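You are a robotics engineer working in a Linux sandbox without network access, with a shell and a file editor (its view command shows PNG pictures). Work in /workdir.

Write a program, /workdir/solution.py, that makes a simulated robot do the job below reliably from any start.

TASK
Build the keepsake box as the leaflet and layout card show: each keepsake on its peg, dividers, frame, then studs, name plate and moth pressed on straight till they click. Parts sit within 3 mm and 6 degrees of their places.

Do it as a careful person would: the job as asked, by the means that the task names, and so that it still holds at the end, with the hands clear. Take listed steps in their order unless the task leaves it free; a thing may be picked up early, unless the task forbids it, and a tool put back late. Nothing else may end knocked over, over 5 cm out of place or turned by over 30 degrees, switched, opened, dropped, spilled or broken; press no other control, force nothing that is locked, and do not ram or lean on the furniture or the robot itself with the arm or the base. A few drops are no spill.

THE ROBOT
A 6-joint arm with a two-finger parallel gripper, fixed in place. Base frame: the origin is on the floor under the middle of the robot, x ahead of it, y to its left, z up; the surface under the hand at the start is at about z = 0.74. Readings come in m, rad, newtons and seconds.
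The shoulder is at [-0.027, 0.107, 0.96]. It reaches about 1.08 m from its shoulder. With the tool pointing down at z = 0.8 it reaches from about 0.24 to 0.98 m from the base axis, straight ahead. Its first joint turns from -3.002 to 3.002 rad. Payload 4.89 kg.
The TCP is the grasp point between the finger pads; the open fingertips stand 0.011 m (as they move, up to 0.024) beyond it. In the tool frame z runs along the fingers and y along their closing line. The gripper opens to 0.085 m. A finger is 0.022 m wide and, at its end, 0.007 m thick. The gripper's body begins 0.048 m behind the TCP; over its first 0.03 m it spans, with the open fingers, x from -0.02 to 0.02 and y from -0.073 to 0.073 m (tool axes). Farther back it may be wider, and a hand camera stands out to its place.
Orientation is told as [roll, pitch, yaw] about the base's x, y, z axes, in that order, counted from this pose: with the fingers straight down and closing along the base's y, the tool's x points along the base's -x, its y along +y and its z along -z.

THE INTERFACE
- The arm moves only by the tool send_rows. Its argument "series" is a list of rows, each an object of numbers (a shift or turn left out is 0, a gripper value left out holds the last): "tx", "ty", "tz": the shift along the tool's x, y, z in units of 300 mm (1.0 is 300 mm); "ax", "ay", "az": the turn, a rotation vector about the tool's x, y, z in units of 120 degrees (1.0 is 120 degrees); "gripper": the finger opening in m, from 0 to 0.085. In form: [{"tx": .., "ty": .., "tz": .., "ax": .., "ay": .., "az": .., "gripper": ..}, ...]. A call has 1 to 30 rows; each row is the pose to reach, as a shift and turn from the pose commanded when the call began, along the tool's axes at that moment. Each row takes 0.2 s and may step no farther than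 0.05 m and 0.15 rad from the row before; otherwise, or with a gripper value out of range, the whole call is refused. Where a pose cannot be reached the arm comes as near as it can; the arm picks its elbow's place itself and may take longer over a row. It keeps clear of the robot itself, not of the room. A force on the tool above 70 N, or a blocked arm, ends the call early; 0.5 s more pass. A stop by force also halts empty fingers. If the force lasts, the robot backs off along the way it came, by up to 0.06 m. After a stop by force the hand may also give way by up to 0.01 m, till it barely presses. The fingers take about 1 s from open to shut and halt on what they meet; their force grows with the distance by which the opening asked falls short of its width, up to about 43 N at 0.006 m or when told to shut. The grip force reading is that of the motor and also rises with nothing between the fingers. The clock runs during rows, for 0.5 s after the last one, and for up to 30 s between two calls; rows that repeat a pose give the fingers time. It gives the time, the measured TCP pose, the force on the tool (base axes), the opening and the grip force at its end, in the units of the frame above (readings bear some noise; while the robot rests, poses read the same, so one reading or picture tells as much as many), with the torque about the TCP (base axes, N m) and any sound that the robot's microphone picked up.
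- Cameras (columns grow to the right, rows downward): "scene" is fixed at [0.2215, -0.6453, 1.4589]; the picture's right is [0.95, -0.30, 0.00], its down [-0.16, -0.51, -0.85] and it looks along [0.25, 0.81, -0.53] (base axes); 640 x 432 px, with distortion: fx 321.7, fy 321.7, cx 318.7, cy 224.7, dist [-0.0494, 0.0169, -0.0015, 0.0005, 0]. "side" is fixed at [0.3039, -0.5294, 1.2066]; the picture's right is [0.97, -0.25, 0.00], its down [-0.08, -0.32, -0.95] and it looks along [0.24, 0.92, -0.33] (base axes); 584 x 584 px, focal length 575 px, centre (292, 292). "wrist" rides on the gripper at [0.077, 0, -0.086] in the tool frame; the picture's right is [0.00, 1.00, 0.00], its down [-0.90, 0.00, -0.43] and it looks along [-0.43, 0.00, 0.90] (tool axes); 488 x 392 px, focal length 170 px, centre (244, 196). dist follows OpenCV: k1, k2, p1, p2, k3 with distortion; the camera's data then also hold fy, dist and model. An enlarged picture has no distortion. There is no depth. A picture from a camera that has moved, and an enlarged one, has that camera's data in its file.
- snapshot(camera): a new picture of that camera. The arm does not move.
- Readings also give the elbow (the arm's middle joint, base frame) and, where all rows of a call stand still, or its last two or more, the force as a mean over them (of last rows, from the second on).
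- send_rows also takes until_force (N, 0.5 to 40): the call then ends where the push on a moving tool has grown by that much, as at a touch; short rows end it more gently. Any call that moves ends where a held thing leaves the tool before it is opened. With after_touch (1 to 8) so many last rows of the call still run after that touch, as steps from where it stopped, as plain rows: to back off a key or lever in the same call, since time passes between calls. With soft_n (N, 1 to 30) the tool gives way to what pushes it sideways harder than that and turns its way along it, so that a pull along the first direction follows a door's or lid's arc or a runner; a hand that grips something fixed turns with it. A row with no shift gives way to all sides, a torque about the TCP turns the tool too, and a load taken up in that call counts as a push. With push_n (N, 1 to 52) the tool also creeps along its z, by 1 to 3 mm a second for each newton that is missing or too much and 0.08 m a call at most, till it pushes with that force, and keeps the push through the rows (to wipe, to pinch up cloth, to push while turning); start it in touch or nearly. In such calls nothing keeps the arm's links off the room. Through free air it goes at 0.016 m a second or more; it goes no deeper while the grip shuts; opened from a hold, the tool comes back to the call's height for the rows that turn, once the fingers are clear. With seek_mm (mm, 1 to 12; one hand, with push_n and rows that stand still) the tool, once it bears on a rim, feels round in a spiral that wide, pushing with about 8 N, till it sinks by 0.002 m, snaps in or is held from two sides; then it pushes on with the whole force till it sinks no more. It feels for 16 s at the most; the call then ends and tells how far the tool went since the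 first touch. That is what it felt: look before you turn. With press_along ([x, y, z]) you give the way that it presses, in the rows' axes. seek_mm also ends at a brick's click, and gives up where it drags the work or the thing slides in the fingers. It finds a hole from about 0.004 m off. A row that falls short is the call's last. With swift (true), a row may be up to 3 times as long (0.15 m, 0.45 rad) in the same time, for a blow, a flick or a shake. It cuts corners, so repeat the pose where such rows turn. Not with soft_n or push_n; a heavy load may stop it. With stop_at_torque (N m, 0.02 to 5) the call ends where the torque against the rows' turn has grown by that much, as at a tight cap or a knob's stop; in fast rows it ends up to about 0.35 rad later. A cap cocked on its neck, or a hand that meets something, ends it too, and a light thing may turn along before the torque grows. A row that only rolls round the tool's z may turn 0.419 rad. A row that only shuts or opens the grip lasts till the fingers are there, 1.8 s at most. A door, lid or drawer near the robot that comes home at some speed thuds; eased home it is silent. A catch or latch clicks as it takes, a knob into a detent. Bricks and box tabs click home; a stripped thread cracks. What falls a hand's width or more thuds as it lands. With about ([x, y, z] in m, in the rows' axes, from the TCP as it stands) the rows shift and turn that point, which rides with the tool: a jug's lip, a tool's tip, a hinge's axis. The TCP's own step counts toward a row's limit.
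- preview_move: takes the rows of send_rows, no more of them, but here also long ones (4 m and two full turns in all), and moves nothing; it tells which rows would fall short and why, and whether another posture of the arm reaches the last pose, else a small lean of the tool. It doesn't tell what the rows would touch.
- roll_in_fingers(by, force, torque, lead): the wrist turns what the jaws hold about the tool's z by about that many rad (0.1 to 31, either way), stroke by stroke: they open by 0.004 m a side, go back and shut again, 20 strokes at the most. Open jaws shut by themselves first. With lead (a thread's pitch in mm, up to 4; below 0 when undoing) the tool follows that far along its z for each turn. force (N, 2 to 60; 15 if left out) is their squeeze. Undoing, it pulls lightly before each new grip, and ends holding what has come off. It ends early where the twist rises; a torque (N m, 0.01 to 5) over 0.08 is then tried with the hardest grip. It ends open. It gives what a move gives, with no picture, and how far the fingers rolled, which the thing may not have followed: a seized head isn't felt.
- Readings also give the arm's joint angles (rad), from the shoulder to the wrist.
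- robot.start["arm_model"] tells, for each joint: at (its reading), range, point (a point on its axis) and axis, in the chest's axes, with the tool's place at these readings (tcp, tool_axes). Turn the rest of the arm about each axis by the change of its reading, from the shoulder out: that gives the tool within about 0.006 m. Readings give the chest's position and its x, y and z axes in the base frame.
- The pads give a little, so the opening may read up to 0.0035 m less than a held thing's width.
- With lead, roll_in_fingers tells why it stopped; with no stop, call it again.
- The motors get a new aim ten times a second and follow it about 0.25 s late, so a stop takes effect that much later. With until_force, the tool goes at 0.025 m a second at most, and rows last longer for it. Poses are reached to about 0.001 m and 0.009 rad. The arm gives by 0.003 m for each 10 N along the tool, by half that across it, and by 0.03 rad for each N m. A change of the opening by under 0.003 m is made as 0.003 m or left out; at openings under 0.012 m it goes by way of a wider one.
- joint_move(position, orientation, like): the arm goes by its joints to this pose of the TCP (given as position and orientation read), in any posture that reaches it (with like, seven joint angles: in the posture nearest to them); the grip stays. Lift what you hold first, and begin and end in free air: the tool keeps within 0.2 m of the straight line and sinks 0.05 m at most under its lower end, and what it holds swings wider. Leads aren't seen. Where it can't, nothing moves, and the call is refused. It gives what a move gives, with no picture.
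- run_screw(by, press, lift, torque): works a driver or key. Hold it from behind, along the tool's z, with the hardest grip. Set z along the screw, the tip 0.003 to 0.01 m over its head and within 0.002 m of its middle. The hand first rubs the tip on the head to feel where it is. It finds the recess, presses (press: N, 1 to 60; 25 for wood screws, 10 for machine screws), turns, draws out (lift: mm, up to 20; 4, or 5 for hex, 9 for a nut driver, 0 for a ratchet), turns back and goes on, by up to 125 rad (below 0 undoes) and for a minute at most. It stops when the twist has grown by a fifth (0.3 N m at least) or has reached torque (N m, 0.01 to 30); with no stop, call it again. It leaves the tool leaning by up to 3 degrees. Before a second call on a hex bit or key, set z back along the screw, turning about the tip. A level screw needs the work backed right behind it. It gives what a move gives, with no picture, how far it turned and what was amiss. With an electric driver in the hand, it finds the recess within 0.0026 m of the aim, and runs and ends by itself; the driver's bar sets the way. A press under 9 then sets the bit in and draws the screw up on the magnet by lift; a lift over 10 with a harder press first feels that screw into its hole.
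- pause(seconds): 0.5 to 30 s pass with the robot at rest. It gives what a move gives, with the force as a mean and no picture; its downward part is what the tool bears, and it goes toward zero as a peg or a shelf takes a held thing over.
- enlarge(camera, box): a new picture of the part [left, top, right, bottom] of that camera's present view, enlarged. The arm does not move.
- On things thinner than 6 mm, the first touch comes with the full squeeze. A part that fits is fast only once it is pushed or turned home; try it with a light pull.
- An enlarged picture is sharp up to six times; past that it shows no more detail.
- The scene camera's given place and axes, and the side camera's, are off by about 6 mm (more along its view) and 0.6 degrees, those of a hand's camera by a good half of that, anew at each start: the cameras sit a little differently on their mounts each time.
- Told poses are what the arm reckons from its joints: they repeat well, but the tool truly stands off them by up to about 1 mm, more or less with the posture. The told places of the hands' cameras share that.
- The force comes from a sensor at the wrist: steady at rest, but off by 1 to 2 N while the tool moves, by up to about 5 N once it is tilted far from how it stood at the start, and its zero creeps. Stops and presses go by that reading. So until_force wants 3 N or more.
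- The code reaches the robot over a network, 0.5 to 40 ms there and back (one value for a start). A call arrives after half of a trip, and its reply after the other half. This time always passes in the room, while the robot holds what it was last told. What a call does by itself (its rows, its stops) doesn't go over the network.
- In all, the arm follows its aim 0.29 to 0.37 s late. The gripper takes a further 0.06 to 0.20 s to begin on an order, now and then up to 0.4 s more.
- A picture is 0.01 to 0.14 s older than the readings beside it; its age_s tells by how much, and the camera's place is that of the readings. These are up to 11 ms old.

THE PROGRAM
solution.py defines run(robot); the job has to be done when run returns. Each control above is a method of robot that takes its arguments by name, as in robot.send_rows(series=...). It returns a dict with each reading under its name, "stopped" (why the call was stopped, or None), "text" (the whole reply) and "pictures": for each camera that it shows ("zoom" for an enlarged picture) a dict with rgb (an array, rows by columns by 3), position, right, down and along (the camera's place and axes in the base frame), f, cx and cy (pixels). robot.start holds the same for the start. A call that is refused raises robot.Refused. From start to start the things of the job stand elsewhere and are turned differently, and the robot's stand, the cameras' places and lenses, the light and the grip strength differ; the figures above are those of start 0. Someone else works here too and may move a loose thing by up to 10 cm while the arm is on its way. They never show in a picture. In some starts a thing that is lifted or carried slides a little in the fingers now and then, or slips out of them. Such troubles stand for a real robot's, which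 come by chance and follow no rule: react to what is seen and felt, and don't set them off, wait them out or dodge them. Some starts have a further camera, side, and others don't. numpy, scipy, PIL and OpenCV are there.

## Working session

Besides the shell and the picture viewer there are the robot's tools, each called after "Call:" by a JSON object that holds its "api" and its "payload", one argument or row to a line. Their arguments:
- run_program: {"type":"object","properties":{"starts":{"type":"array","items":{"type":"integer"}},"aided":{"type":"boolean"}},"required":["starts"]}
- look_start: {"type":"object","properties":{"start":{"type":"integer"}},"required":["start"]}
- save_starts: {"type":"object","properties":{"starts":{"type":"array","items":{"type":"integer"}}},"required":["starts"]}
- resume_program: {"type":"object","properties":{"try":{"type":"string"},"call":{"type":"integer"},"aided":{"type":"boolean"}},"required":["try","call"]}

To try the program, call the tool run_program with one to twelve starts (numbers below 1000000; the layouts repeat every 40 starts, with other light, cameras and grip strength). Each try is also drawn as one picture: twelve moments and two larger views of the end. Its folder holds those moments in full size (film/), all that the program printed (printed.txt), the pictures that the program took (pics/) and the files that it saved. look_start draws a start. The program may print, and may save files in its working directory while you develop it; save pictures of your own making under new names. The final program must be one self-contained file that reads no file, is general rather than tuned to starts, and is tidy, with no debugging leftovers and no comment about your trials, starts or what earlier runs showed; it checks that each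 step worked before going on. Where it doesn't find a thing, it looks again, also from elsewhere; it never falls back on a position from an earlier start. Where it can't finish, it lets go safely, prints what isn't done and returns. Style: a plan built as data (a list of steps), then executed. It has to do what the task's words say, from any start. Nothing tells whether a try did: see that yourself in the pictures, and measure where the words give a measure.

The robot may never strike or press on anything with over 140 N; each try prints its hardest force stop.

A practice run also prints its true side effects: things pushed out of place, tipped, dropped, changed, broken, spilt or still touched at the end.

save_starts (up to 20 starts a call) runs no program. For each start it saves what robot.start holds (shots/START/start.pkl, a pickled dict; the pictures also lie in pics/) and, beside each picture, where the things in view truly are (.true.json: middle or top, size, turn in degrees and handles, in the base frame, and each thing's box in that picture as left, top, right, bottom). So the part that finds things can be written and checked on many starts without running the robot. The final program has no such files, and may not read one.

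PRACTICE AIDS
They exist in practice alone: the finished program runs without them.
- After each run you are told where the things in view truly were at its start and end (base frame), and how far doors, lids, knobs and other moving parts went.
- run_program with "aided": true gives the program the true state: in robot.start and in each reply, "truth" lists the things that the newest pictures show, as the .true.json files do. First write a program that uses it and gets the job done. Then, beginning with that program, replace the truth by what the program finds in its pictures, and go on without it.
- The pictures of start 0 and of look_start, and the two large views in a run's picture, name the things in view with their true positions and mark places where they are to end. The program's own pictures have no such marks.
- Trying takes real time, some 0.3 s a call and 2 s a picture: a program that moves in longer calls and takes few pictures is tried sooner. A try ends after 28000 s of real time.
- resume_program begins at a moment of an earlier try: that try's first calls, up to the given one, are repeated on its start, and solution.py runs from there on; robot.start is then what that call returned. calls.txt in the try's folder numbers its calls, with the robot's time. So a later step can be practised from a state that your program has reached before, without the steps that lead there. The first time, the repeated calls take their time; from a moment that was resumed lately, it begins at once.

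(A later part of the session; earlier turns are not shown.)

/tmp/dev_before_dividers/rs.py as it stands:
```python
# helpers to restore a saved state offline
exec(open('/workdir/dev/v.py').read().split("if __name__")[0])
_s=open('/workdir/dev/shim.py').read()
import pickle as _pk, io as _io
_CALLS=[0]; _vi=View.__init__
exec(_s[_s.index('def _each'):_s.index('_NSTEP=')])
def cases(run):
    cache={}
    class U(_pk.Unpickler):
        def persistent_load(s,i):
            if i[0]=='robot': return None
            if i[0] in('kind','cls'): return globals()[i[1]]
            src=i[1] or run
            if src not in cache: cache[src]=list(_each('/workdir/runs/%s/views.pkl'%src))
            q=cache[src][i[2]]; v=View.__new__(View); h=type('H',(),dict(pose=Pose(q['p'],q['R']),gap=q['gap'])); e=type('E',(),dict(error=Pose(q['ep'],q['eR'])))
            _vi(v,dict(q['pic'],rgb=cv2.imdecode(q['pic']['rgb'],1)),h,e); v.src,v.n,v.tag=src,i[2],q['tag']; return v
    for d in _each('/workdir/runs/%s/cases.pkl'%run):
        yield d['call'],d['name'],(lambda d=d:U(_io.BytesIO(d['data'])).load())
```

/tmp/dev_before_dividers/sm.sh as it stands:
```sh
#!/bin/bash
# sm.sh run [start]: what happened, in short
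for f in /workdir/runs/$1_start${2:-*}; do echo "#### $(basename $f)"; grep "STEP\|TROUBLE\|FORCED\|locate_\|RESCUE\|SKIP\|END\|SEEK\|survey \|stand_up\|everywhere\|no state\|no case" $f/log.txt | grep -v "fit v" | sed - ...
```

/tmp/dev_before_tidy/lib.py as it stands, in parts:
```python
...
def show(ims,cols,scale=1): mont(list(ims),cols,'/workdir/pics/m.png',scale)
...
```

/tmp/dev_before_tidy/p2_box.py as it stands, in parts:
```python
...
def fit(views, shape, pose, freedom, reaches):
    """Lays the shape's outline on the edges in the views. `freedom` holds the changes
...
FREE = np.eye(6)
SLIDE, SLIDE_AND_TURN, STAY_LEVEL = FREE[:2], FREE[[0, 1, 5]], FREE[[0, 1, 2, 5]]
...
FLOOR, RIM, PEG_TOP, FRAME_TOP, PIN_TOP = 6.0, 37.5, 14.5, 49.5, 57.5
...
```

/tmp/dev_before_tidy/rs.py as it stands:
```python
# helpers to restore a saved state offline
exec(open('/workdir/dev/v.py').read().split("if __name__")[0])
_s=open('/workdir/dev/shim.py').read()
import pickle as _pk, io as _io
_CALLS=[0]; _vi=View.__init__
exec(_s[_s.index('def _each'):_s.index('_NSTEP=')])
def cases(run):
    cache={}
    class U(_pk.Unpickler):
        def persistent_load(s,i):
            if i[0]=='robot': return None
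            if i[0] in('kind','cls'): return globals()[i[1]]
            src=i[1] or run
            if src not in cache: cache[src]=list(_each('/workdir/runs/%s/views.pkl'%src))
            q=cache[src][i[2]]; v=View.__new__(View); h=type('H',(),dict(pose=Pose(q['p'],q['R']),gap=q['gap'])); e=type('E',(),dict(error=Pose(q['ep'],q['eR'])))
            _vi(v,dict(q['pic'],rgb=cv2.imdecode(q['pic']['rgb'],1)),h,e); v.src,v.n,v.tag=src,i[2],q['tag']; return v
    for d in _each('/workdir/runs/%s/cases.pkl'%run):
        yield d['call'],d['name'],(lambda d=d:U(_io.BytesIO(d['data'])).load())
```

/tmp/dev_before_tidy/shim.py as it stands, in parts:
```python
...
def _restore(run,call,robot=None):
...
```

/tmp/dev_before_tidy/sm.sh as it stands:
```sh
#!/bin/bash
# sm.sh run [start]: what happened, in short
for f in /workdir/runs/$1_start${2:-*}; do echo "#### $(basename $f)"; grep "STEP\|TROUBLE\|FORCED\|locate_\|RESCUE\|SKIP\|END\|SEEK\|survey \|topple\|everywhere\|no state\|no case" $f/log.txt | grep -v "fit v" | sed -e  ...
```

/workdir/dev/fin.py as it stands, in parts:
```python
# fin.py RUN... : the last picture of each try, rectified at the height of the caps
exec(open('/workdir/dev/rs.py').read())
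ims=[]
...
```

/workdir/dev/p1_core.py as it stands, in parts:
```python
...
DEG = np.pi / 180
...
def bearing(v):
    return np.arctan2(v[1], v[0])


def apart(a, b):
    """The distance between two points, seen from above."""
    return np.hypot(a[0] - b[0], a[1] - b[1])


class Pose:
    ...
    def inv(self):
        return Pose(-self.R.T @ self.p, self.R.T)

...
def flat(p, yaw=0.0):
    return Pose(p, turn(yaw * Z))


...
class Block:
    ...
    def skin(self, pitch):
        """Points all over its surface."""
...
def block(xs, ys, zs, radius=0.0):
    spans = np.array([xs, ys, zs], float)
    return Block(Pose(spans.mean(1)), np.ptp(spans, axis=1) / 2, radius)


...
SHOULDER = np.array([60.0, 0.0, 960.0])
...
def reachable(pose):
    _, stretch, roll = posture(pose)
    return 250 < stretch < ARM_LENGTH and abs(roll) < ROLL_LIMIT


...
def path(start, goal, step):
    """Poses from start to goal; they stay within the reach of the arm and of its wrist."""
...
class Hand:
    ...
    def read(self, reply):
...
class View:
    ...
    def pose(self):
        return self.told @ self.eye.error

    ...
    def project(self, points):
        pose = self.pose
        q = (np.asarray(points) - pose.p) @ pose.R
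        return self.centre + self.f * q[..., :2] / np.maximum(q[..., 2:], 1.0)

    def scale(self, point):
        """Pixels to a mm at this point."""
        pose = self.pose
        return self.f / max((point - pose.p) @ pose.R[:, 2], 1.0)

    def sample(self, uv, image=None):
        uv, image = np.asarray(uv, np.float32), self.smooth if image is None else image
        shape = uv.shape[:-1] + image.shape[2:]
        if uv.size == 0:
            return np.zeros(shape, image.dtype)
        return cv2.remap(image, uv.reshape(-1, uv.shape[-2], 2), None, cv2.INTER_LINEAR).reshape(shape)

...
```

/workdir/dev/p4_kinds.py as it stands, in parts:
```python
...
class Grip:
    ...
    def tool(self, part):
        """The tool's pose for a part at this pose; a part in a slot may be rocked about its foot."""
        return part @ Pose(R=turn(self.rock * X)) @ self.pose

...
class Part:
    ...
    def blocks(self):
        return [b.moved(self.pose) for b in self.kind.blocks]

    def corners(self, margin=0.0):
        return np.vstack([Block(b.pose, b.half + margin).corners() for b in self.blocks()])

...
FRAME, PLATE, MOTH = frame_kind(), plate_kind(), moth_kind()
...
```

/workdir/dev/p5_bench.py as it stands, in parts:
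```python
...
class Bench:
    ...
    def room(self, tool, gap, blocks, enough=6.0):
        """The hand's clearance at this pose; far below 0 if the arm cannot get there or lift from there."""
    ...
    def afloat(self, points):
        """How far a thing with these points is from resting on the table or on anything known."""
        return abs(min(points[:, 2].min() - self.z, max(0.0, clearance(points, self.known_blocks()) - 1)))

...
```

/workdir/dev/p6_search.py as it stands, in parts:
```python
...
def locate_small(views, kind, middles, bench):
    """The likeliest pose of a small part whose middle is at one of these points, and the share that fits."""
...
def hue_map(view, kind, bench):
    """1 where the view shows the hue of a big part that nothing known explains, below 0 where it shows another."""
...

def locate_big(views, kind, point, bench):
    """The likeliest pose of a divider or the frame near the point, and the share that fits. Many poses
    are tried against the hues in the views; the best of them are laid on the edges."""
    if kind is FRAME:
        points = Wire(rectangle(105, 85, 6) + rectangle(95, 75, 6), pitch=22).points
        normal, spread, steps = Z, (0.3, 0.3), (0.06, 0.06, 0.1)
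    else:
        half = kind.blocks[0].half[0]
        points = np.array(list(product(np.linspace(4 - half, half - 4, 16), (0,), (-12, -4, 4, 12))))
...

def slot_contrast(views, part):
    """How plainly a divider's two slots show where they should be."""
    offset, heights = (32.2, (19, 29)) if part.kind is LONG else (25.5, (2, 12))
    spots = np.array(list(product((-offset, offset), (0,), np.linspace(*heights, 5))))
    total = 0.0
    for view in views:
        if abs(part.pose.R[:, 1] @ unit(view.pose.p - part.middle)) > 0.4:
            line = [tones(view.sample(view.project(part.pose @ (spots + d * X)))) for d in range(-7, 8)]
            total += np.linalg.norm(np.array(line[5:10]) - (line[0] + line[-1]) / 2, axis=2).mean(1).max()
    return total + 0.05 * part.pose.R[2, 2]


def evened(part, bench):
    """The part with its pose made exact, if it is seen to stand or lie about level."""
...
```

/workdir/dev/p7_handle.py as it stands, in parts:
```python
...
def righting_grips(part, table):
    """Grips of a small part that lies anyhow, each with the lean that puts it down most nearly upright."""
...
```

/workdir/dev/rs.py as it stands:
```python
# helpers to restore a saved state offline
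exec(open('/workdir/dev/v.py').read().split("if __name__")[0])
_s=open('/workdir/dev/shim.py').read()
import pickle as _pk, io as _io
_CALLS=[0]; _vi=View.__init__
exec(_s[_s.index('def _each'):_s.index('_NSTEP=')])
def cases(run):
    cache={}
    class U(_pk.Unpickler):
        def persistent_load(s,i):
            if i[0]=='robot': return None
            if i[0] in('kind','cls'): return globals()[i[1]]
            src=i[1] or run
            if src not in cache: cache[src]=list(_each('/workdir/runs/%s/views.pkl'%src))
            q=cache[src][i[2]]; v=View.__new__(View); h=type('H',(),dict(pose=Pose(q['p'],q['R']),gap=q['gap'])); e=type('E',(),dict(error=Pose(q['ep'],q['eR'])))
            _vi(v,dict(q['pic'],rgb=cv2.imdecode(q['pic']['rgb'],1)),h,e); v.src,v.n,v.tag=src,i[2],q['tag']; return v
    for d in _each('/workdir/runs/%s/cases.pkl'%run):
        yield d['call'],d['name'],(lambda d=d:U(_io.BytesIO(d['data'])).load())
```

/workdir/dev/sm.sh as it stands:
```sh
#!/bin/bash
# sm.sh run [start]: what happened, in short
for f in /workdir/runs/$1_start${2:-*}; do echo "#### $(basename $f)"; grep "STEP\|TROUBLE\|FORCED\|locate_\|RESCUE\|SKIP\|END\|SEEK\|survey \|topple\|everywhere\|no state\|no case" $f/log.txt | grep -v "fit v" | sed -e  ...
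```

```bash
cd /workdir && cat > /tmp/a.py <<'E'
exec(open('/workdir/dev/rs.py').read())
for call,name,ld in cases('037_start128'):
    if call in (807,816):
        d=ld(); print(type(d), len(d))
        views,kind,point,bench=d
        part,score=locate_big(views,kind,point,bench)
        maps = [cv2.GaussianBlur(hue_map(view, kind, bench), (0, 0), 2.5 * view.scale(point)) for view in views]
        half = kind.blocks[0].half[0]
        points = np.array(list(product(np.linspace(4 - half, half - 4, 16), (0,), (-12, -4, 4, 12))))
        placed = part.pose @ (points + kind.middle)
        hues = [view.sample(view.project(placed), image).mean() for view, image in zip(views, maps)]
        print(score, hues, bench.afloat(part.pose @ np.vstack([b.skin(4) for b in kind.blocks])), fit(views,kind.plain_shape,part.pose,FREE,(0.8,))[1])
        rel=bench.box.inv()@part.pose; print(rel.p, rel.yaw/DEG, rel.tilt/DEG, part.roll/DEG)
        e=evened(part,bench); rel=bench.box.inv()@e.pose; print(rel.p, rel.yaw/DEG, rel.tilt/DEG)
        for x in (-32,32):
            seat=bench.box@flat((x,0,FLOOR),np.pi/2)
            print(x, fit(views,kind.plain_shape,seat,SLIDE,(1.5,0.8))[1], fit(views,kind.shape,seat,SLIDE,(1.5,0.8))[1])
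        show([np.clip(m*127+127,0,255).astype(np.uint8)[...,None].repeat(3,2) for m in maps],4,0.8)
E
python3 /tmp/a.py
```

```text
<class 'tuple'> 4
0.2774032474734506 [np.float32(0.08628447), np.float32(0.20562491), np.float32(0.071104035), np.float32(0.009800814)] 0.0 0.5238429172510519
[-32.63  -0.66   5.74] 89.75702002461693 0.1929160529271165 -0.18925718855262297
[-32.68  -0.66   5.74] 89.75702002461693 0.03739418596967503
-32 0.45614035087719296 0.0
32 0.09166666666666666 0.0
<class 'tuple'> 4
0.13346659618875256 [np.float32(0.0016543102), np.float32(0.06704319), np.float32(0.038620006), np.float32(-0.0036642104)] 0.0 0.47755960729312763
[-32.72  -0.95   6.01] 89.76841328656029 0.2019106597155395 -0.20190508577844815
[-32.78  -0.95   6.01] 89.76841328656029 0.0015002841290127783
-32 0.43027330063069374 0.02242466713384723
32 0.11180992313067785 0.006289308176100629
```

View /workdir/pics/m.png

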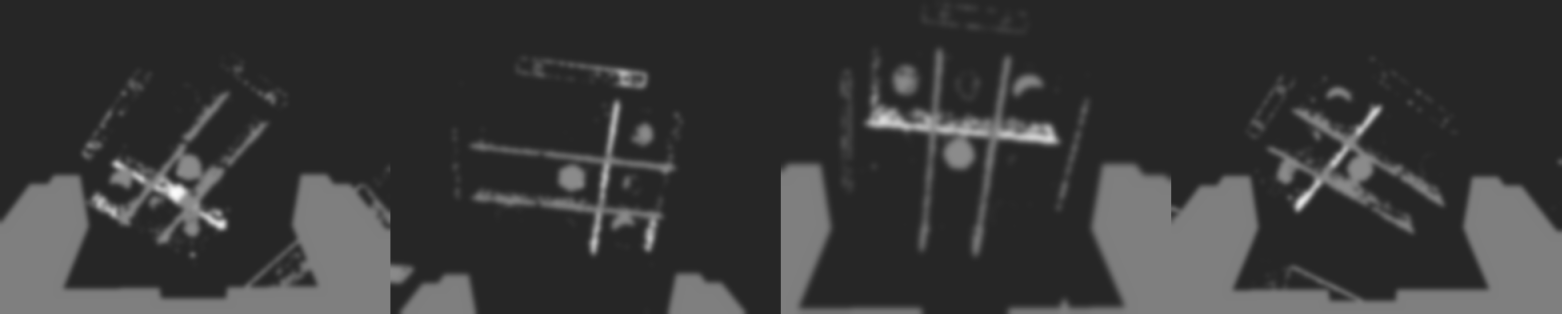

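```bash
cd /workdir && python3 - <<'E'
p='dev/p6_search.py'; s=open(p).read()
old="""        hues = [view.sample(view.project(placed), image).mean() for view, image in zip(views, maps)]
"""
new="""        lit = 1 - 0.95 * (np.abs(bench.box.inv() @ placed) < (95, 75, RIM - 8)).all(1)
        hues = [np.average(view.sample(view.project(placed), image), weights=lit) for view, image in zip(views, maps)]
"""
assert old in s; open(p,'w').write(s.replace(old,new))
E
cat dev/lib.py | head -30; nproc; ls -d runs/03[0-7]_* | wc -l; ls runs/03[0-7]_*/cases.pkl | wc -l
```

```text
import glob,pickle,sys,os,json
for _f in sorted(glob.glob('/workdir/dev/p[0-9]_*.py')): exec(compile(open(_f).read(),_f,'exec'))
sys.path.insert(0,'/workdir/dev')
from mont import mont
np.set_printoptions(precision=2,suppress=True,linewidth=170)
class O: pass
def load(folder,tags=None,eye=None):
    out=[]; n=0
    with open(folder+'/views.pkl','rb') as f:
        while True:
            try: d=pickle.load(f)
            except EOFError: break
            n+=1
            if tags is not None and not (tags(n-1,d['tag']) if callable(tags) else (d['tag'] in tags or n-1 in tags)): continue
            h=O(); h.pose=Pose(d['p'],d['R']); h.gap=d['gap']; e=eye or O()
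            if eye is None: e.error=Pose(d['ep'],d['eR'])
            d['pic']['rgb']=cv2.imdecode(d['pic']['rgb'],1)
            v=View(d['pic'],h,e); v.tag=d['tag']; v.n=n-1; out.append(v)
    return out
def bgr(v,label=True,mask=False):
    i=np.ascontiguousarray(v.rgb[...,::-1]).copy()
    if mask: cv2.drawContours(i,cv2.findContours(1-v.open,0,1)[0],-1,(0,0,255),1)
    if label: cv2.putText(i,'%d %s'%(v.n,v.tag),(3,14),0,0.5,(0,255,255),1)
    return i
def show(ims,cols,scale=1): mont(list(ims),cols,'/workdir/pics/m.png',scale)
def old(run,idx):
    """views of the early experiments on start 0"""
    G=pickle.load(open(f'/workdir/runs/{run}_start0/geo.pkl','rb')); out=[]
    for i in idx:
        tag,pic,r=G[i]; rob=O(); rob.start=dict(r or G[0][2]); h=Hand(rob); e=O(); e.error=Pose((-1.57,1.51,-3.56+0.5),turn(np.array([-0.1,3.9,1.9])/1000))
2
39
39
```

```bash
cd /workdir && cat > /tmp/a.py <<'E'
exec(open('/workdir/dev/rs.py').read())
src=open('/workdir/dev/p6_search.py').read()
a=src.index('def locate_big'); b=src.index('def slot_contrast')
exec(src[a:b].replace('locate_big','old_big').replace('1 - 0.95 *','1 - 0.0 *'))
for run in sorted(os.listdir('runs')):
    if not ('030'<=run[:3]<='037') or not os.path.exists(f'runs/{run}/cases.pkl'): continue
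    try:
      for call,name,ld in cases(run):
        if name!='locate_big': continue
        try: views,kind,point,bench=ld()
        except Exception as e: print(run,call,'load',e); continue
        q=bench.box.inv()@point
        if kind is FRAME or abs(q[0])>200 or abs(q[1])>190: continue
        p1,s1=locate_big(views,kind,point,bench)
        r=bench.box.inv()@p1.middle
        inside=(np.abs(bench.box.inv()@p1.corners())<(95,75,RIM)).all(1).any() or (abs(r[0])<95 and abs(r[1])<75 and r[2]<45)
        if inside:
            p0,s0=old_big(views,kind,point,bench)
            print(run,call,kind.name,r,'new %.2f'%s1,'old %.2f'%s0,bench.box.inv()@p0.middle,flush=True)
        else: print(run,call,kind.name,r,'%.2f'%s1,flush=True)
    except Exception as e: print(run,'err',e)
E
timeout 560 python3 /tmp/a.py
```

```text
031_start10 err 'Bench' object has no attribute 'top'
031_start11 err 'Bench' object has no attribute 'top'
031_start3 err 'Bench' object has no attribute 'top'
031_start6 err 'Bench' object has no attribute 'top'
032_start43 err 'Bench' object has no attribute 'top'
032_start47 err 'Bench' object has no attribute 'top'
032_start51 err 'Bench' object has no attribute 'top'
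032_start52 err 'Bench' object has no attribute 'top'
033_start51 356 long divider [128.88  96.47   6.01] 0.67
033_start51 376 long divider [128.61  96.47  16.11] 0.74
033_start51 429 long divider [91.55 49.53 53.64] new 0.72 old 0.72 [91.55 49.53 53.64]
033_start51 541 short divider [80.26  3.99 40.31] new 0.77 old 0.77 [80.26  3.99 40.31]
033_start57 353 long divider [22.21 46.66 38.18] new 0.72 old 0.72 [22.21 46.66 38.18]
033_start57 421 long divider [168.17 136.04  20.08] 0.78
033_start57 519 short divider [167.66 -37.05   1.43] 0.63
033_start57 601 short divider [  46.78 -244.01   69.48] -0.85
033_start57 610 short divider [ -90.59 -296.54   85.07] -0.85
033_start57 619 short divider [-68.55 -21.39  76.97] -0.14
033_start58 325 long divider [55.39 26.69 36.31] new 0.73 old 0.73 [55.39 26.69 36.31]
033_start58 404 long divider [ -0.58 -15.67  53.13] 0.79
034_start54 393 long divider [ 27.29 211.02  39.27] -0.38
034_start56 474 long divider [-37.34 211.58  67.97] -0.85
037_start120 881 long divider [12.89 19.1  27.33] new 0.73 old 0.73 [12.89 19.1  27.33]
037_start120 981 long divider [ -0.27 -26.21  36.89] new 0.74 old 0.66 [ -0.27 -26.21  36.89]
037_start120 1070 short divider [42.82 -4.2  52.6 ] new 0.69 old 0.69 [42.82 -4.2  52.6 ]
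037_start124 879 long divider [ 0.26 20.12 40.18] new 0.65 old 0.65 [ 0.26 20.12 40.18]
037_start124 1092 short divider [38.41  0.07 39.11] new 0.61 old 0.61 [38.41  0.07 39.11]
037_start128 807 short divider [-32.68  -0.65  21.24] new 0.53 old 0.28 [-32.68  -0.65  21.24]
037_start128 816 short divider [-32.78  -0.95  21.51] new 0.45 old 0.13 [-32.78  -0.95  21.51]
037_start128 1125 short divider [203.77 128.38  11.37] 0.67
037_start133 646 long divider [ 0.39 18.41 40.44] new 0.66 old 0.66 [ 0.39 18.41 40.44]
037_start136 836 long divider [162.57  52.33   0.94] 0.69
037_start136 845 long divider [162.46  52.64   1.12] 0.75
037_start136 973 short divider [38.4  -0.81 39.59] new 0.56 old 0.56 [38.4  -0.81 39.59]
037_start139 511 long divider [104.16  55.67  40.84] 0.66
037_start139 520 long divider [104.23  55.61  40.99] 0.67
037_start139 608 long divider [ 1.36 18.15 40.68] new 0.71 old 0.71 [ 1.36 18.15 40.68]
037_start139 729 short divider [26.68 14.38 38.58] new 0.77 old 0.77 [26.68 14.38 38.58]
037_start139 738 short divider [26.62 14.07 38.5 ] new 0.75 old 0.75 [26.62 14.07 38.5 ]
037_start139 856 short divider [224.58 104.64  13.4 ] 0.77
```

```bash
cd /workdir && bash dev/sm.sh 037 133 | grep -A12 "STEP 15" | cut -c1-200;  python3 dev/v.py 4 0.8 037:133:297,298,299,300
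```

```text
[872] == STEP 15 stud
[890] FORCED DROP at [103. 106. 85.] tilt 0 pit -0 yaw 135
[893] !! TROUBLE in travel a move was stopped: the part slipped out (forced)
[913] locate_small v297-300 [103. 106. 6.] tilt 4 pit -0 yaw 46 score 0.6 cpu 6
[915] NO GRIP -> RESCUE by shove
[915] SKIP there is no room to grip it
[915] == STEP 16 stud
[934] !! TROUBLE in travel a move was stopped: the part slipped out
[955] locate_small v312-315 [-357. 216. 8.] tilt 88 pit -2 yaw -42 score 0.8 cpu 3
[957] grip 13.0 w 16.0 lean 15 play 12 RESCUE then 60 -> tilt 43
[969] !! TROUBLE in travel a move was stopped: the part slipped out
[987] locate_small v322-325 [-315. 71. 6.] tilt 2 pit 2 yaw 46 score 0.6 cpu 3
[1019] == STEP 17 stud
```

View /workdir/pics/m.png

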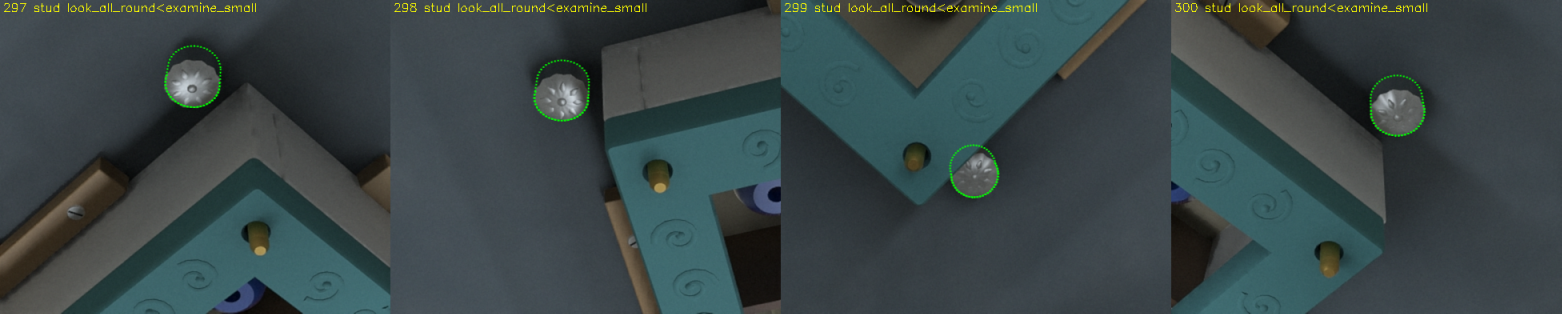

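```bash
cd /workdir && cat dev/p1_core.py | sed -n 1,290p
```

```text
"""Builds the keepsake box with the hand's camera and the wrist's force sensor.

Lengths are in mm and angles in rad. The box's axes: x along its length, y from its
label toward the leaflet, z up from the middle of its underside.
"""
from contextlib import suppress
from copy import copy
from dataclasses import dataclass, field
from functools import cached_property, lru_cache
from itertools import permutations, product

import cv2
import numpy as np
from scipy.spatial import ConvexHull
from scipy.spatial.transform import Rotation

X, Y, Z = np.eye(3)
DEG = np.pi / 180


class Trouble(Exception):
    """A step did not go as it should; it can be tried again."""


class Stuck(Exception):
    """A step cannot be done."""


# ---------------------------------------------------------------- geometry

def turn(vector):
    return Rotation.from_rotvec(vector).as_matrix()


def rotvec(matrix):
    return Rotation.from_matrix(matrix).as_rotvec()


def wrap(angle, period=2 * np.pi):
    return (angle + period / 2) % period - period / 2


def unit(v):
    return v / np.maximum(np.linalg.norm(v, axis=-1, keepdims=True), 1e-9)


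def level(angle):
    """The level direction at this bearing."""
    return np.array([np.cos(angle), np.sin(angle), 0.0])


def bearing(v):
    return np.arctan2(v[1], v[0])


def apart(a, b):
    """The distance between two points, seen from above."""
    return np.hypot(a[0] - b[0], a[1] - b[1])


class Pose:
    """A place p and axes R. `a @ b` chains poses or maps points."""

    def __init__(self, p=(0, 0, 0), R=None):
        self.p = np.array(p, float)
        self.R = np.eye(3) if R is None else R

    def __matmul__(self, other):
        if isinstance(other, Pose):
            return Pose(self @ other.p, self.R @ other.R)
        return np.asarray(other, float) @ self.R.T + self.p

    def __add__(self, shift):
        return Pose(self.p + shift, self.R)

    def inv(self):
        return Pose(-self.R.T @ self.p, self.R.T)

    def at_height(self, z):
        return Pose((self.p[0], self.p[1], z), self.R)

    @property
    def yaw(self):
        return bearing(self.R[:, 0])

    @property
    def tilt(self):
        return np.arccos(np.clip(self.R[2, 2], -1, 1))


def flat(p, yaw=0.0):
    return Pose(p, turn(yaw * Z))


@dataclass
class Block:
    """A cuboid whose upright edges may be rounded."""
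    pose: Pose
    half: np.ndarray
    radius: float = 0.0

    def moved(self, pose):
        return Block(pose @ self.pose, self.half, self.radius)

    def corners(self):
        return self.pose @ (np.array(list(product((-1, 1), repeat=3))) * self.half)

    def skin(self, pitch):
        """Points all over its surface."""
        ticks = [np.linspace(-1, 1, int(np.ceil(2 * h / pitch)) + 1) for h in self.half]
        grid = np.stack(np.meshgrid(*ticks), -1).reshape(-1, 3)
        points = grid[np.abs(grid).max(1) > 0.999] * self.half
        if self.radius:
            core = np.clip(points[:, :2], self.radius - self.half[:2], self.half[:2] - self.radius)
            over = points[:, :2] - core
            length = np.maximum(np.linalg.norm(over, axis=1, keepdims=True), self.radius)
            points[:, :2] = core + over * self.radius / length
        return self.pose @ points

    def distance(self, points):
        """How far the points are outside it (below 0 inside)."""
        q = np.abs((points - self.pose.p) @ self.pose.R) - self.half
        side = outside(q[..., 0] + self.radius, q[..., 1] + self.radius) - self.radius
        return outside(side, q[..., 2])


def outside(a, b):
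    return np.hypot(np.maximum(a, 0), np.maximum(b, 0)) + np.minimum(np.maximum(a, b), 0)


def block(xs, ys, zs, radius=0.0):
    spans = np.array([xs, ys, zs], float)
    return Block(Pose(spans.mean(1)), np.ptp(spans, axis=1) / 2, radius)


def post(x, y, radius, zs):
    return block((x - radius, x + radius), (y - radius, y + radius), zs, radius)


# ---------------------------------------------------------------- the arm and its hand

DOWN = np.diag([-1.0, 1.0, -1.0])
SHOULDER = np.array([60.0, 0.0, 960.0])
ARM_LENGTH, ARM_OFFSET, WRIST_OFFSET, HAND_LENGTH = 812.0, 134.0, 100.0, 242.0
ROLL_LIMIT = 2.95
CAMERA = Pose((77, 0, -87), np.array([[0, 1, 0], [-0.9027, 0, -0.4303], [-0.4303, 0, 0.9027]]).T)
WIDEST = 85.0


def tool_axes(yaw, lean=0.0, side=0.0):
    """The tool's axes; a lean swings the fingertips away from the camera's side."""
    return Rotation.from_euler("xyz", (side, -lean, yaw)).as_matrix() @ DOWN


def wrist_joints(pose):
    """The middles of the wrist's three joints at this tool pose, from the hand back."""
    last = pose.p - HAND_LENGTH * pose.R[:, 2]
    swing = bearing(last - SHOULDER) - np.arcsin(min(1.0, ARM_OFFSET / apart(last, SHOULDER)))
    left = level(swing + np.pi / 2)
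    middle = last + WRIST_OFFSET * unit(np.cross(left, pose.R[:, 2]))
    return np.array([last, middle, middle - ARM_OFFSET * left])


def posture(pose):
    """The arm's bearing, its stretch and the wrist's roll at this tool pose."""
    last, middle, first = wrist_joints(pose)
    link = middle - last
    return (bearing(middle - first) - np.pi / 2, np.linalg.norm(first - SHOULDER),
            np.arctan2(-link @ pose.R[:, 1], link @ pose.R[:, 0]))


def reachable(pose):
    _, stretch, roll = posture(pose)
    return 250 < stretch < ARM_LENGTH and abs(roll) < ROLL_LIMIT


def within_reach(pose):
    """The pose, drawn toward the robot as far as it has to be."""
    for _ in range(4):
        pose += -max(0.0, posture(pose)[1] - ARM_LENGTH) * level(bearing(pose.p - SHOULDER))
    return pose


def tip_length(gap):
    """How far the fingertips stand beyond the tool point."""
    return np.interp(gap, (0, 24, 40, 62, 85), (23.5, 23.5, 22.2, 17.8, 10.4))


def finger_blocks(gap):
    """Both fingers at this opening, in the tool's axes."""
    tip, inner = tip_length(gap), gap / 2
    blocks = []
    for s in (-1, 1):
        blocks += [block((-11, 11), (s * inner, s * (inner + 7.5)), (tip - 38, tip)),
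                   block((-11, 11), (s * inner, s * (inner + 13.5)), (tip - 38, tip - 6)),
                   block((-19, 19), (s * inner, s * (inner + 16)), (tip - 56, tip - 38)),
                   block((-14, 14), (s * inner, s * (inner + 34)), (tip - 56, tip - 43)),
                   block((-20, 20), (s * 8, s * (inner / 2 + 44)), (-60, tip - 56))]
    return blocks


BODY_BLOCKS = [block((-20, 20), (-72, 72), (-100, -48)),
               post(0, 0, 39, (-280, -100)),
               block((-56, -30), (-22, 22), (-124, -83)),
               Block(CAMERA @ Pose((0, 0, -14)), np.array([15.0, 14.0, 13.0]))]


def path(start, goal, step):
    """Poses from start to goal; they stay within the reach of the arm and of its wrist."""
    angles = []
    for pose in (start, goal):
        side, pitch, yaw = Rotation.from_matrix(pose.R @ DOWN).as_euler("xyz")
        swing = posture(pose)[0]
        angles.append(np.array([swing + wrap(yaw - swing), -pitch, side]))
    change = angles[1] - angles[0]
    count = max(1, int(np.ceil(max(np.linalg.norm(goal.p - start.p) / step, np.abs(change).sum() / 0.14))))
    while True:
        poses = [within_reach(Pose(start.p + (goal.p - start.p) * t, tool_axes(*(angles[0] + change * t))))
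                 for t in np.arange(1, count + 1) / count]
        if all(np.linalg.norm(b.p - a.p) < 48 for a, b in zip([start] + poses, poses)):
            return poses
        count += 1


class Hand:
    """Moves the tool to poses in the base frame and keeps the latest readings."""

    def __init__(self, robot):
        self.robot, self.clicks, self.holding = robot, 0, False
        self.read(robot.start)
        self.aim = self.pose

    def read(self, reply):
        self.pose = Pose(1000 * np.array(reply["position"]),
                         Rotation.from_euler("xyz", reply["orientation"]).as_matrix() @ DOWN)
        self.gap = 1000 * reply["finger_gap"]
        self.force = np.array(reply["ft_force"])
        self.clicks += "snap" in reply["text"] or "click" in reply["text"]
        self.stopped = reply["stopped"]
        if self.holding and (self.gap < 1.2 or "left the tool" in reply["text"]):
            self.holding, self.stopped = False, "the part slipped out"

    def send(self, poses, gap=None, **options):
        """Runs through the poses; False if the robot stopped on the way."""
        for first in range(0, len(poses), 20):
            part = poses[first:first + 20]
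            rows = []
            for pose in part:
                step = self.aim.inv() @ pose
                values = np.r_[step.p / 300, rotvec(step.R) / (120 * DEG)]
                rows.append(dict(zip(("tx", "ty", "tz", "ax", "ay", "az"), map(float, values))))
                if gap is not None:
                    rows[-1]["gripper"] = float(gap) / 1000
            try:
                self.read(self.robot.send_rows(series=rows, **options))
            except self.robot.Refused as reason:
                raise Trouble("a move was refused: %s" % reason) from reason
            miss = part[-1].inv() @ self.pose
            give = 6 + 0.4 * np.linalg.norm(self.force)
            far_off = np.linalg.norm(miss.p) > give or np.linalg.norm(rotvec(miss.R)) > 0.1
            if far_off and not self.stopped and part[-1] is not self.aim:
                self.stopped = "the arm fell short"
            self.aim = self.pose if self.stopped else part[-1]
            if self.stopped:
                return False
        return True

    def move(self, *goals, step=40, gap=None):
        """Goes straight from goal to goal, in rows of this length."""
        poses = [self.aim]
        for goal in goals:
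            poses += path(poses[-1], goal, step)
        if not self.send(poses[1:] + poses[-1:], gap):
            raise Trouble("a move was stopped: " + self.stopped)

    def settle(self, goal):
        """Goes to the goal exactly. The arm ignores very small steps, so it comes from aside."""
        for _ in range(3):
            aside = Pose(goal.p + 3 * Z, turn(0.025 * Z) @ goal.R)
            self.move(aside, aside, goal)
            self.aim = self.pose
            miss = goal.inv() @ self.pose
            if np.linalg.norm(miss.p) < 0.5 and np.linalg.norm(rotvec(miss.R)) < 0.004:
                break

    def feel(self, goal, force, step=5):
        """Goes slowly toward the goal; True if it met this force before it got there."""
        if self.send(path(self.aim, goal, step), until_force=force):
            return False
        if "force" not in self.stopped:
```

```bash
cd /workdir && cat > /tmp/a.py <<'E'
exec(open('/workdir/dev/rs.py').read())
for call,name,ld in cases('037_start133'):
    if call==913:
        views,kind,middles,bench=ld()
        part,score=locate_small(views,kind,middles,bench)
        part=evened(part,bench)
        print(bench.box.p,bench.box.yaw/DEG,part.pose.p,apart(part.pose.p,SHOULDER), bearing(part.pose.p-SHOULDER)/DEG)
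        blocks=bench.blocks()
        print([(bench.box.inv()@b.pose.p,b.block().half) for b in bench.blobs])
        out=[]
        for g in kind.grips:
            t=g.tool(part.pose); out.append((bench.room(t,g.width+g.play,blocks),reachable(t),reachable(t+25*Z),round(t.yaw/DEG),round(t.tilt/DEG),g.play))
        out.sort(key=lambda o:-o[0]); print(*out[:12],sep='\n')
        print(sum(o[1] for o in out),len(out))
        out=[]
        for g in righting_grips(part,bench.z):
            t=g.tool(part.pose); out.append((bench.room(t,g.width+g.play,blocks),g.cost,round(t.yaw/DEG),round(t.tilt/DEG),g.play))
        out.sort(key=lambda o:-o[0]); print(*out[:12],sep='\n')
E
python3 /tmp/a.py
```

```text
[584.42 370.26 740.96] -45.09704565131612 [731.79 372.13 740.96] 767.9756470017777 28.983816111651283
[(array([-457.16,  -63.21,   10.  ]), array([10., 10., 19.])), (array([-51.38, 204.62,  10.  ]), array([21.18, 15.56, 19.  ])), (array([-133.35,  191.36,   10.  ]), array([33.53, 11.29, 19.  ])), (array([229.97, 124.21,  10.  ]), array([10., 10., 19.])), (array([295.68, 120.58,  10.  ]), array([10.26, 10.  , 19.  ])), (array([296.45,  85.29,  10.  ]), array([11.61, 10.  , 19.  ])), (array([294.02, 159.71,  10.  ]), array([10., 10., 19.])), (array([-249.83,  253.32,   10.  ]), array([10., 10., 19.]))]
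(6.0, np.True_, np.True_, -134, 165, 12)
(6.0, np.True_, np.True_, -134, 165, 6)
(6.0, np.True_, np.True_, 46, 165, 12)
(6.0, np.True_, np.True_, 46, 165, 6)
(np.float64(5.22640084357382), np.True_, np.True_, -149, 165, 12)
(np.float64(4.811538306356226), np.True_, np.True_, -134, 150, 12)
(np.float64(4.72510997792828), np.True_, np.True_, 46, 155, 12)
(np.float64(4.715107498855165), np.True_, np.True_, -134, 150, 6)
(np.float64(4.653822143047702), np.True_, np.True_, 46, 155, 6)
(np.float64(4.5649127275002135), np.True_, np.True_, -149, 165, 6)
(np.float64(3.7911547930174923), np.True_, np.True_, -149, 150, 12)
(np.float64(2.784233775753252), np.True_, np.True_, -149, 150, 6)
1010 1152
(6.0, np.float64(9.871751346159728), -164, 165, np.float64(12.0))
(6.0, np.float64(12.205084679493062), -164, 165, np.float64(5.0))
(6.0, np.float64(10.108149104292991), -149, 165, np.float64(12.0))
(6.0, np.float64(12.441482437626325), -149, 165, np.float64(5.0))
(6.0, np.float64(9.585456279791366), -149, 165, np.float64(12.0))
(6.0, np.float64(11.9187896131247), -149, 165, np.float64(5.0))
(6.0, np.float64(5.469630420538165), -149, 165, np.float64(12.0))
(6.0, np.float64(7.802963753871499), -149, 165, np.float64(5.0))
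(6.0, np.float64(6.084338087297189), -134, 165, np.float64(12.030418270670925))
(6.0, np.float64(8.417671420630523), -134, 165, np.float64(5.030418270670925))
(6.0, np.float64(5.709338087297189), -134, 165, np.float64(12.030418270670925))
(6.0, np.float64(8.042671420630523), -134, 165, np.float64(5.030418270670925))
```

```bash
cd /workdir && cat dev/p3_table.py; cat > /tmp/a.py <<'E'
exec(open('/workdir/dev/rs.py').read())
b,d=_restore('037_start133',915)
bench=b.bench
print([(bench.box.inv()@x.pose.p,x.block().half,x.area,x.tone) for x in bench.blobs])
print([(p.kind.name,bench.box.inv()@p.pose.p) for p in bench.loose])
E
python3 /tmp/a.py; python3 dev/v.py 2 1 037:133:301,302
```

```text
# ---------------------------------------------------------------- telling things from the table

BOARD_SLOPE = 64 * DEG
RACK_SLOTS = np.array([-52.5, -17.5, 17.5, 52.5])
RACK_TOP = Wire(rectangle(22, 66, 14, trim=2), key=(1, 0.3, -0.5), pitch=2)


def tones(rgb):
    """Colours as brightness, warmth and greenness; a change of light only adds to them."""
    r, g, b = np.moveaxis(np.log(np.asarray(rgb, np.float32) + 6), -1, 0)
    return np.stack([(r + g + b) / 3, r - b, g - (r + b) / 2], -1)


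def disc(radius):
    return cv2.getStructuringElement(cv2.MORPH_ELLIPSE, (2 * int(radius) + 1,) * 2)


def against_table(colours, shown, table_tone, cell):
    """The tones counted from those of the bare table nearby, and where they stand out."""
    tone = tones(colours)
    bare = shown & (np.linalg.norm(tone[..., 1:] - table_tone[1:], axis=2) < 0.11)
    if bare.sum() < 100:
        return tone - table_tone, shown
    ground = np.median(tone[bare], axis=0)
    bare &= np.abs(tone[..., 0] - ground[0]) < 0.5
    for width in (40, 14):
        size = tuple(max(2, int(n * cell / 4)) for n in bare.shape[::-1])
        sums = np.dstack([(tone - ground) * bare[..., None], bare]).astype(np.float32)
        sums = cv2.GaussianBlur(cv2.resize(sums, size, interpolation=cv2.INTER_AREA), (0, 0), width / 4)
        sums = cv2.resize(sums, bare.shape[::-1])
        ground = ground + sums[..., :3] / (sums[..., 3:] + 0.02)
        differs = tone - ground
        hue = np.linalg.norm(differs[..., 1:], axis=2)
        bare = shown & (hue < 0.09) & (differs[..., 0] < 0.18) & (differs[..., 0] > -0.3)
    return differs, shown & ((hue > 0.13) | (differs[..., 0] > 0.2) | (differs[..., 0] < -0.45))


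@dataclass(eq=False)
class Blob:
    """A small thing seen on the table, not yet named."""
    pose: Pose
    size: np.ndarray
    area: float
    tone: np.ndarray
    slant: float
    is_not: set = field(default_factory=set)

    def block(self):
        half = np.maximum(self.size / 2, 10)
        return Block(self.pose, np.r_[half, 19], 0.8 * half.min())


def find_blobs(view, sheet, differs, stands_out, usable):
    """The small patches that stand out and lie well inside the usable part of the sheet."""
    mask = cv2.morphologyEx(stands_out.astype(np.uint8), cv2.MORPH_CLOSE, disc(2.5 / sheet.cell))
    mask = cv2.morphologyEx(mask, cv2.MORPH_OPEN, disc(2 / sheet.cell))
    inside = cv2.erode(usable.astype(np.uint8), disc(2), borderValue=0)
    blobs = []
    for contour in cv2.findContours(mask, cv2.RETR_EXTERNAL, cv2.CHAIN_APPROX_NONE)[0]:
        area = cv2.contourArea(contour) * sheet.cell ** 2
        if not 60 < area < 2200 or not inside[contour[:, 0, 1], contour[:, 0, 0]].all():
            continue
        patch = cv2.drawContours(np.zeros_like(mask), [contour], 0, 1, -1) > 0
        points = sheet.point(*np.nonzero(patch)[::-1])
        middle = points.mean(0)
        pose = flat(middle, bearing(np.linalg.eigh(np.cov(points[:, :2].T))[1][:, 1]))
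        size = np.ptp(pose.inv() @ points, axis=0)[:2]
        if size[0] < 80 and size[1] > 7:
            slant = apart(middle, view.pose.p) / (view.pose.p - middle)[2]
            blobs.append(Blob(pose, size, area, differs[patch].mean(0), slant))
    return blobs


def overview(sheet, views, table_tone):
    """Joins views: where bare table was seen, and the tones in the nearest view."""
    points = sheet.points()
    bare, nearest, joined = np.zeros(points.shape[:2], np.uint8), np.inf, 0
    for view in views:
        colours, shown = sheet.draw(view)
        differs, stands_out = against_table(colours, shown, table_tone, sheet.cell)
        bare |= cv2.morphologyEx((shown & ~stands_out).astype(np.uint8), cv2.MORPH_OPEN, disc(3))
        distance = np.linalg.norm(points - view.pose.p, axis=2) + 1e4 * ~shown
        joined = np.where((distance < nearest)[..., None], differs, joined)
        nearest = np.minimum(nearest, distance)
    _, labels, stats, _ = cv2.connectedComponentsWithStats(bare)
    return bare & (stats[labels, cv2.CC_STAT_AREA] * sheet.cell ** 2 > 10000), joined


def find_boards(sheet, bare, differs):
    """The leaflet and the card: long straight feet of big pale things that face the robot."""
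    depth = int(60 / sheet.cell)
    hides = cv2.dilate(bare, np.ones((depth, 1)), anchor=(0, 0)) == 0
    pale = cv2.dilate(differs[..., 0], np.ones((6, 1)), anchor=(0, 0)) > 0.3
    rows, columns = np.nonzero((bare[:-1] > 0) & hides[1:] & pale[1:])
    feet = sheet.point(columns, rows)
    feet = feet[np.abs((sheet.pose.inv() @ feet)[:, 1] - 150) < 150]
    boards = []
    while len(feet):
        lines = [flat(p, sheet.pose.yaw + a * DEG) for p in feet[::10] for a in range(-36, 37)]
        line = max(lines, key=lambda line: (np.abs((feet - line.p) @ line.R[:, 1]) < 3).sum())
        x, y, _ = (line.inv() @ feet).T
        run = np.sort(x[np.abs(y) < 5])
        run = max(np.split(run, 1 + np.flatnonzero(np.diff(run) > 40)), key=len)
        if len(run) * sheet.cell < 120:
            break
        feet = feet[(np.abs(y) > 12) | (x < run[0]) | (x > run[-1])]
        ends = (run[0] - 5, run[-1] + 5)
        boards += [block(ends, (0, 300), (-25, 0)).moved(line @ Pose(R=turn(BOARD_SLOPE * X))),
                   block(ends, (0, 200), (0, 4)).moved(line)]
    return boards


def frame_pattern(x, y):
    out = np.maximum(np.abs(x) - 111, np.abs(y) - 91)
    return np.where((out < 14) & (out > -40), (out < 0) & (out > -22), np.nan)


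def rack_pattern(x, y):
    slot = np.abs(y[..., None] - RACK_SLOTS).min(-1) < 4
    base = (np.abs(x) < 22) & (np.abs(y) < 66)
    return np.where((np.abs(x) < 78) & (np.abs(y) < 85), np.where(base, 1, 0.8 * slot), np.nan)


def tealness(differs):
    return np.clip(-differs[..., 1], 0, 0.3) * (differs[..., 2] > 0.1)


[(array([-457.16,  -63.21,   10.  ]), array([10., 10., 19.]), 152.0, array([ 0.5 ,  0.14, -0.01], dtype=float32)), (array([-51.38, 204.62,  10.  ]), array([21.18, 15.56, 19.  ]), 968.5, array([-0.23,  0.83,  0.14], dtype=float32)), (array([-133.35,  191.36,   10.  ]), array([33.53, 11.29, 19.  ]), 1390.5, array([ 0.26,  0.55, -0.04], dtype=float32)), (array([229.97, 124.21,  10.  ]), array([10., 10., 19.]), 116.5, array([-0.49,  0.01,  0.  ], dtype=float32)), (array([295.68, 120.58,  10.  ]), array([10.26, 10.  , 19.  ]), 198.0, array([-0.59,  0.01, -0.  ], dtype=float32)), (array([296.45,  85.29,  10.  ]), array([11.61, 10.  , 19.  ]), 244.0, array([-0.6 ,  0.01,  0.  ], dtype=float32)), (array([294.02, 159.71,  10.  ]), array([10., 10., 19.]), 96.5, array([-0.56, -0.02, -0.  ], dtype=float32)), (array([-249.83,  253.32,   10.  ]), array([10., 10., 19.]), 227.0, array([ 0.35,  0.14, -0.01], dtype=float32)), (array([79.56, 97.77, 10.  ]), array([15.09, 10.  , 19.  ]), 192.5, array([-0.9 ,  0.04,  0.01], dtype=float32))]
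[('stud', array([102.71, 105.71,   0.  ]))]
```

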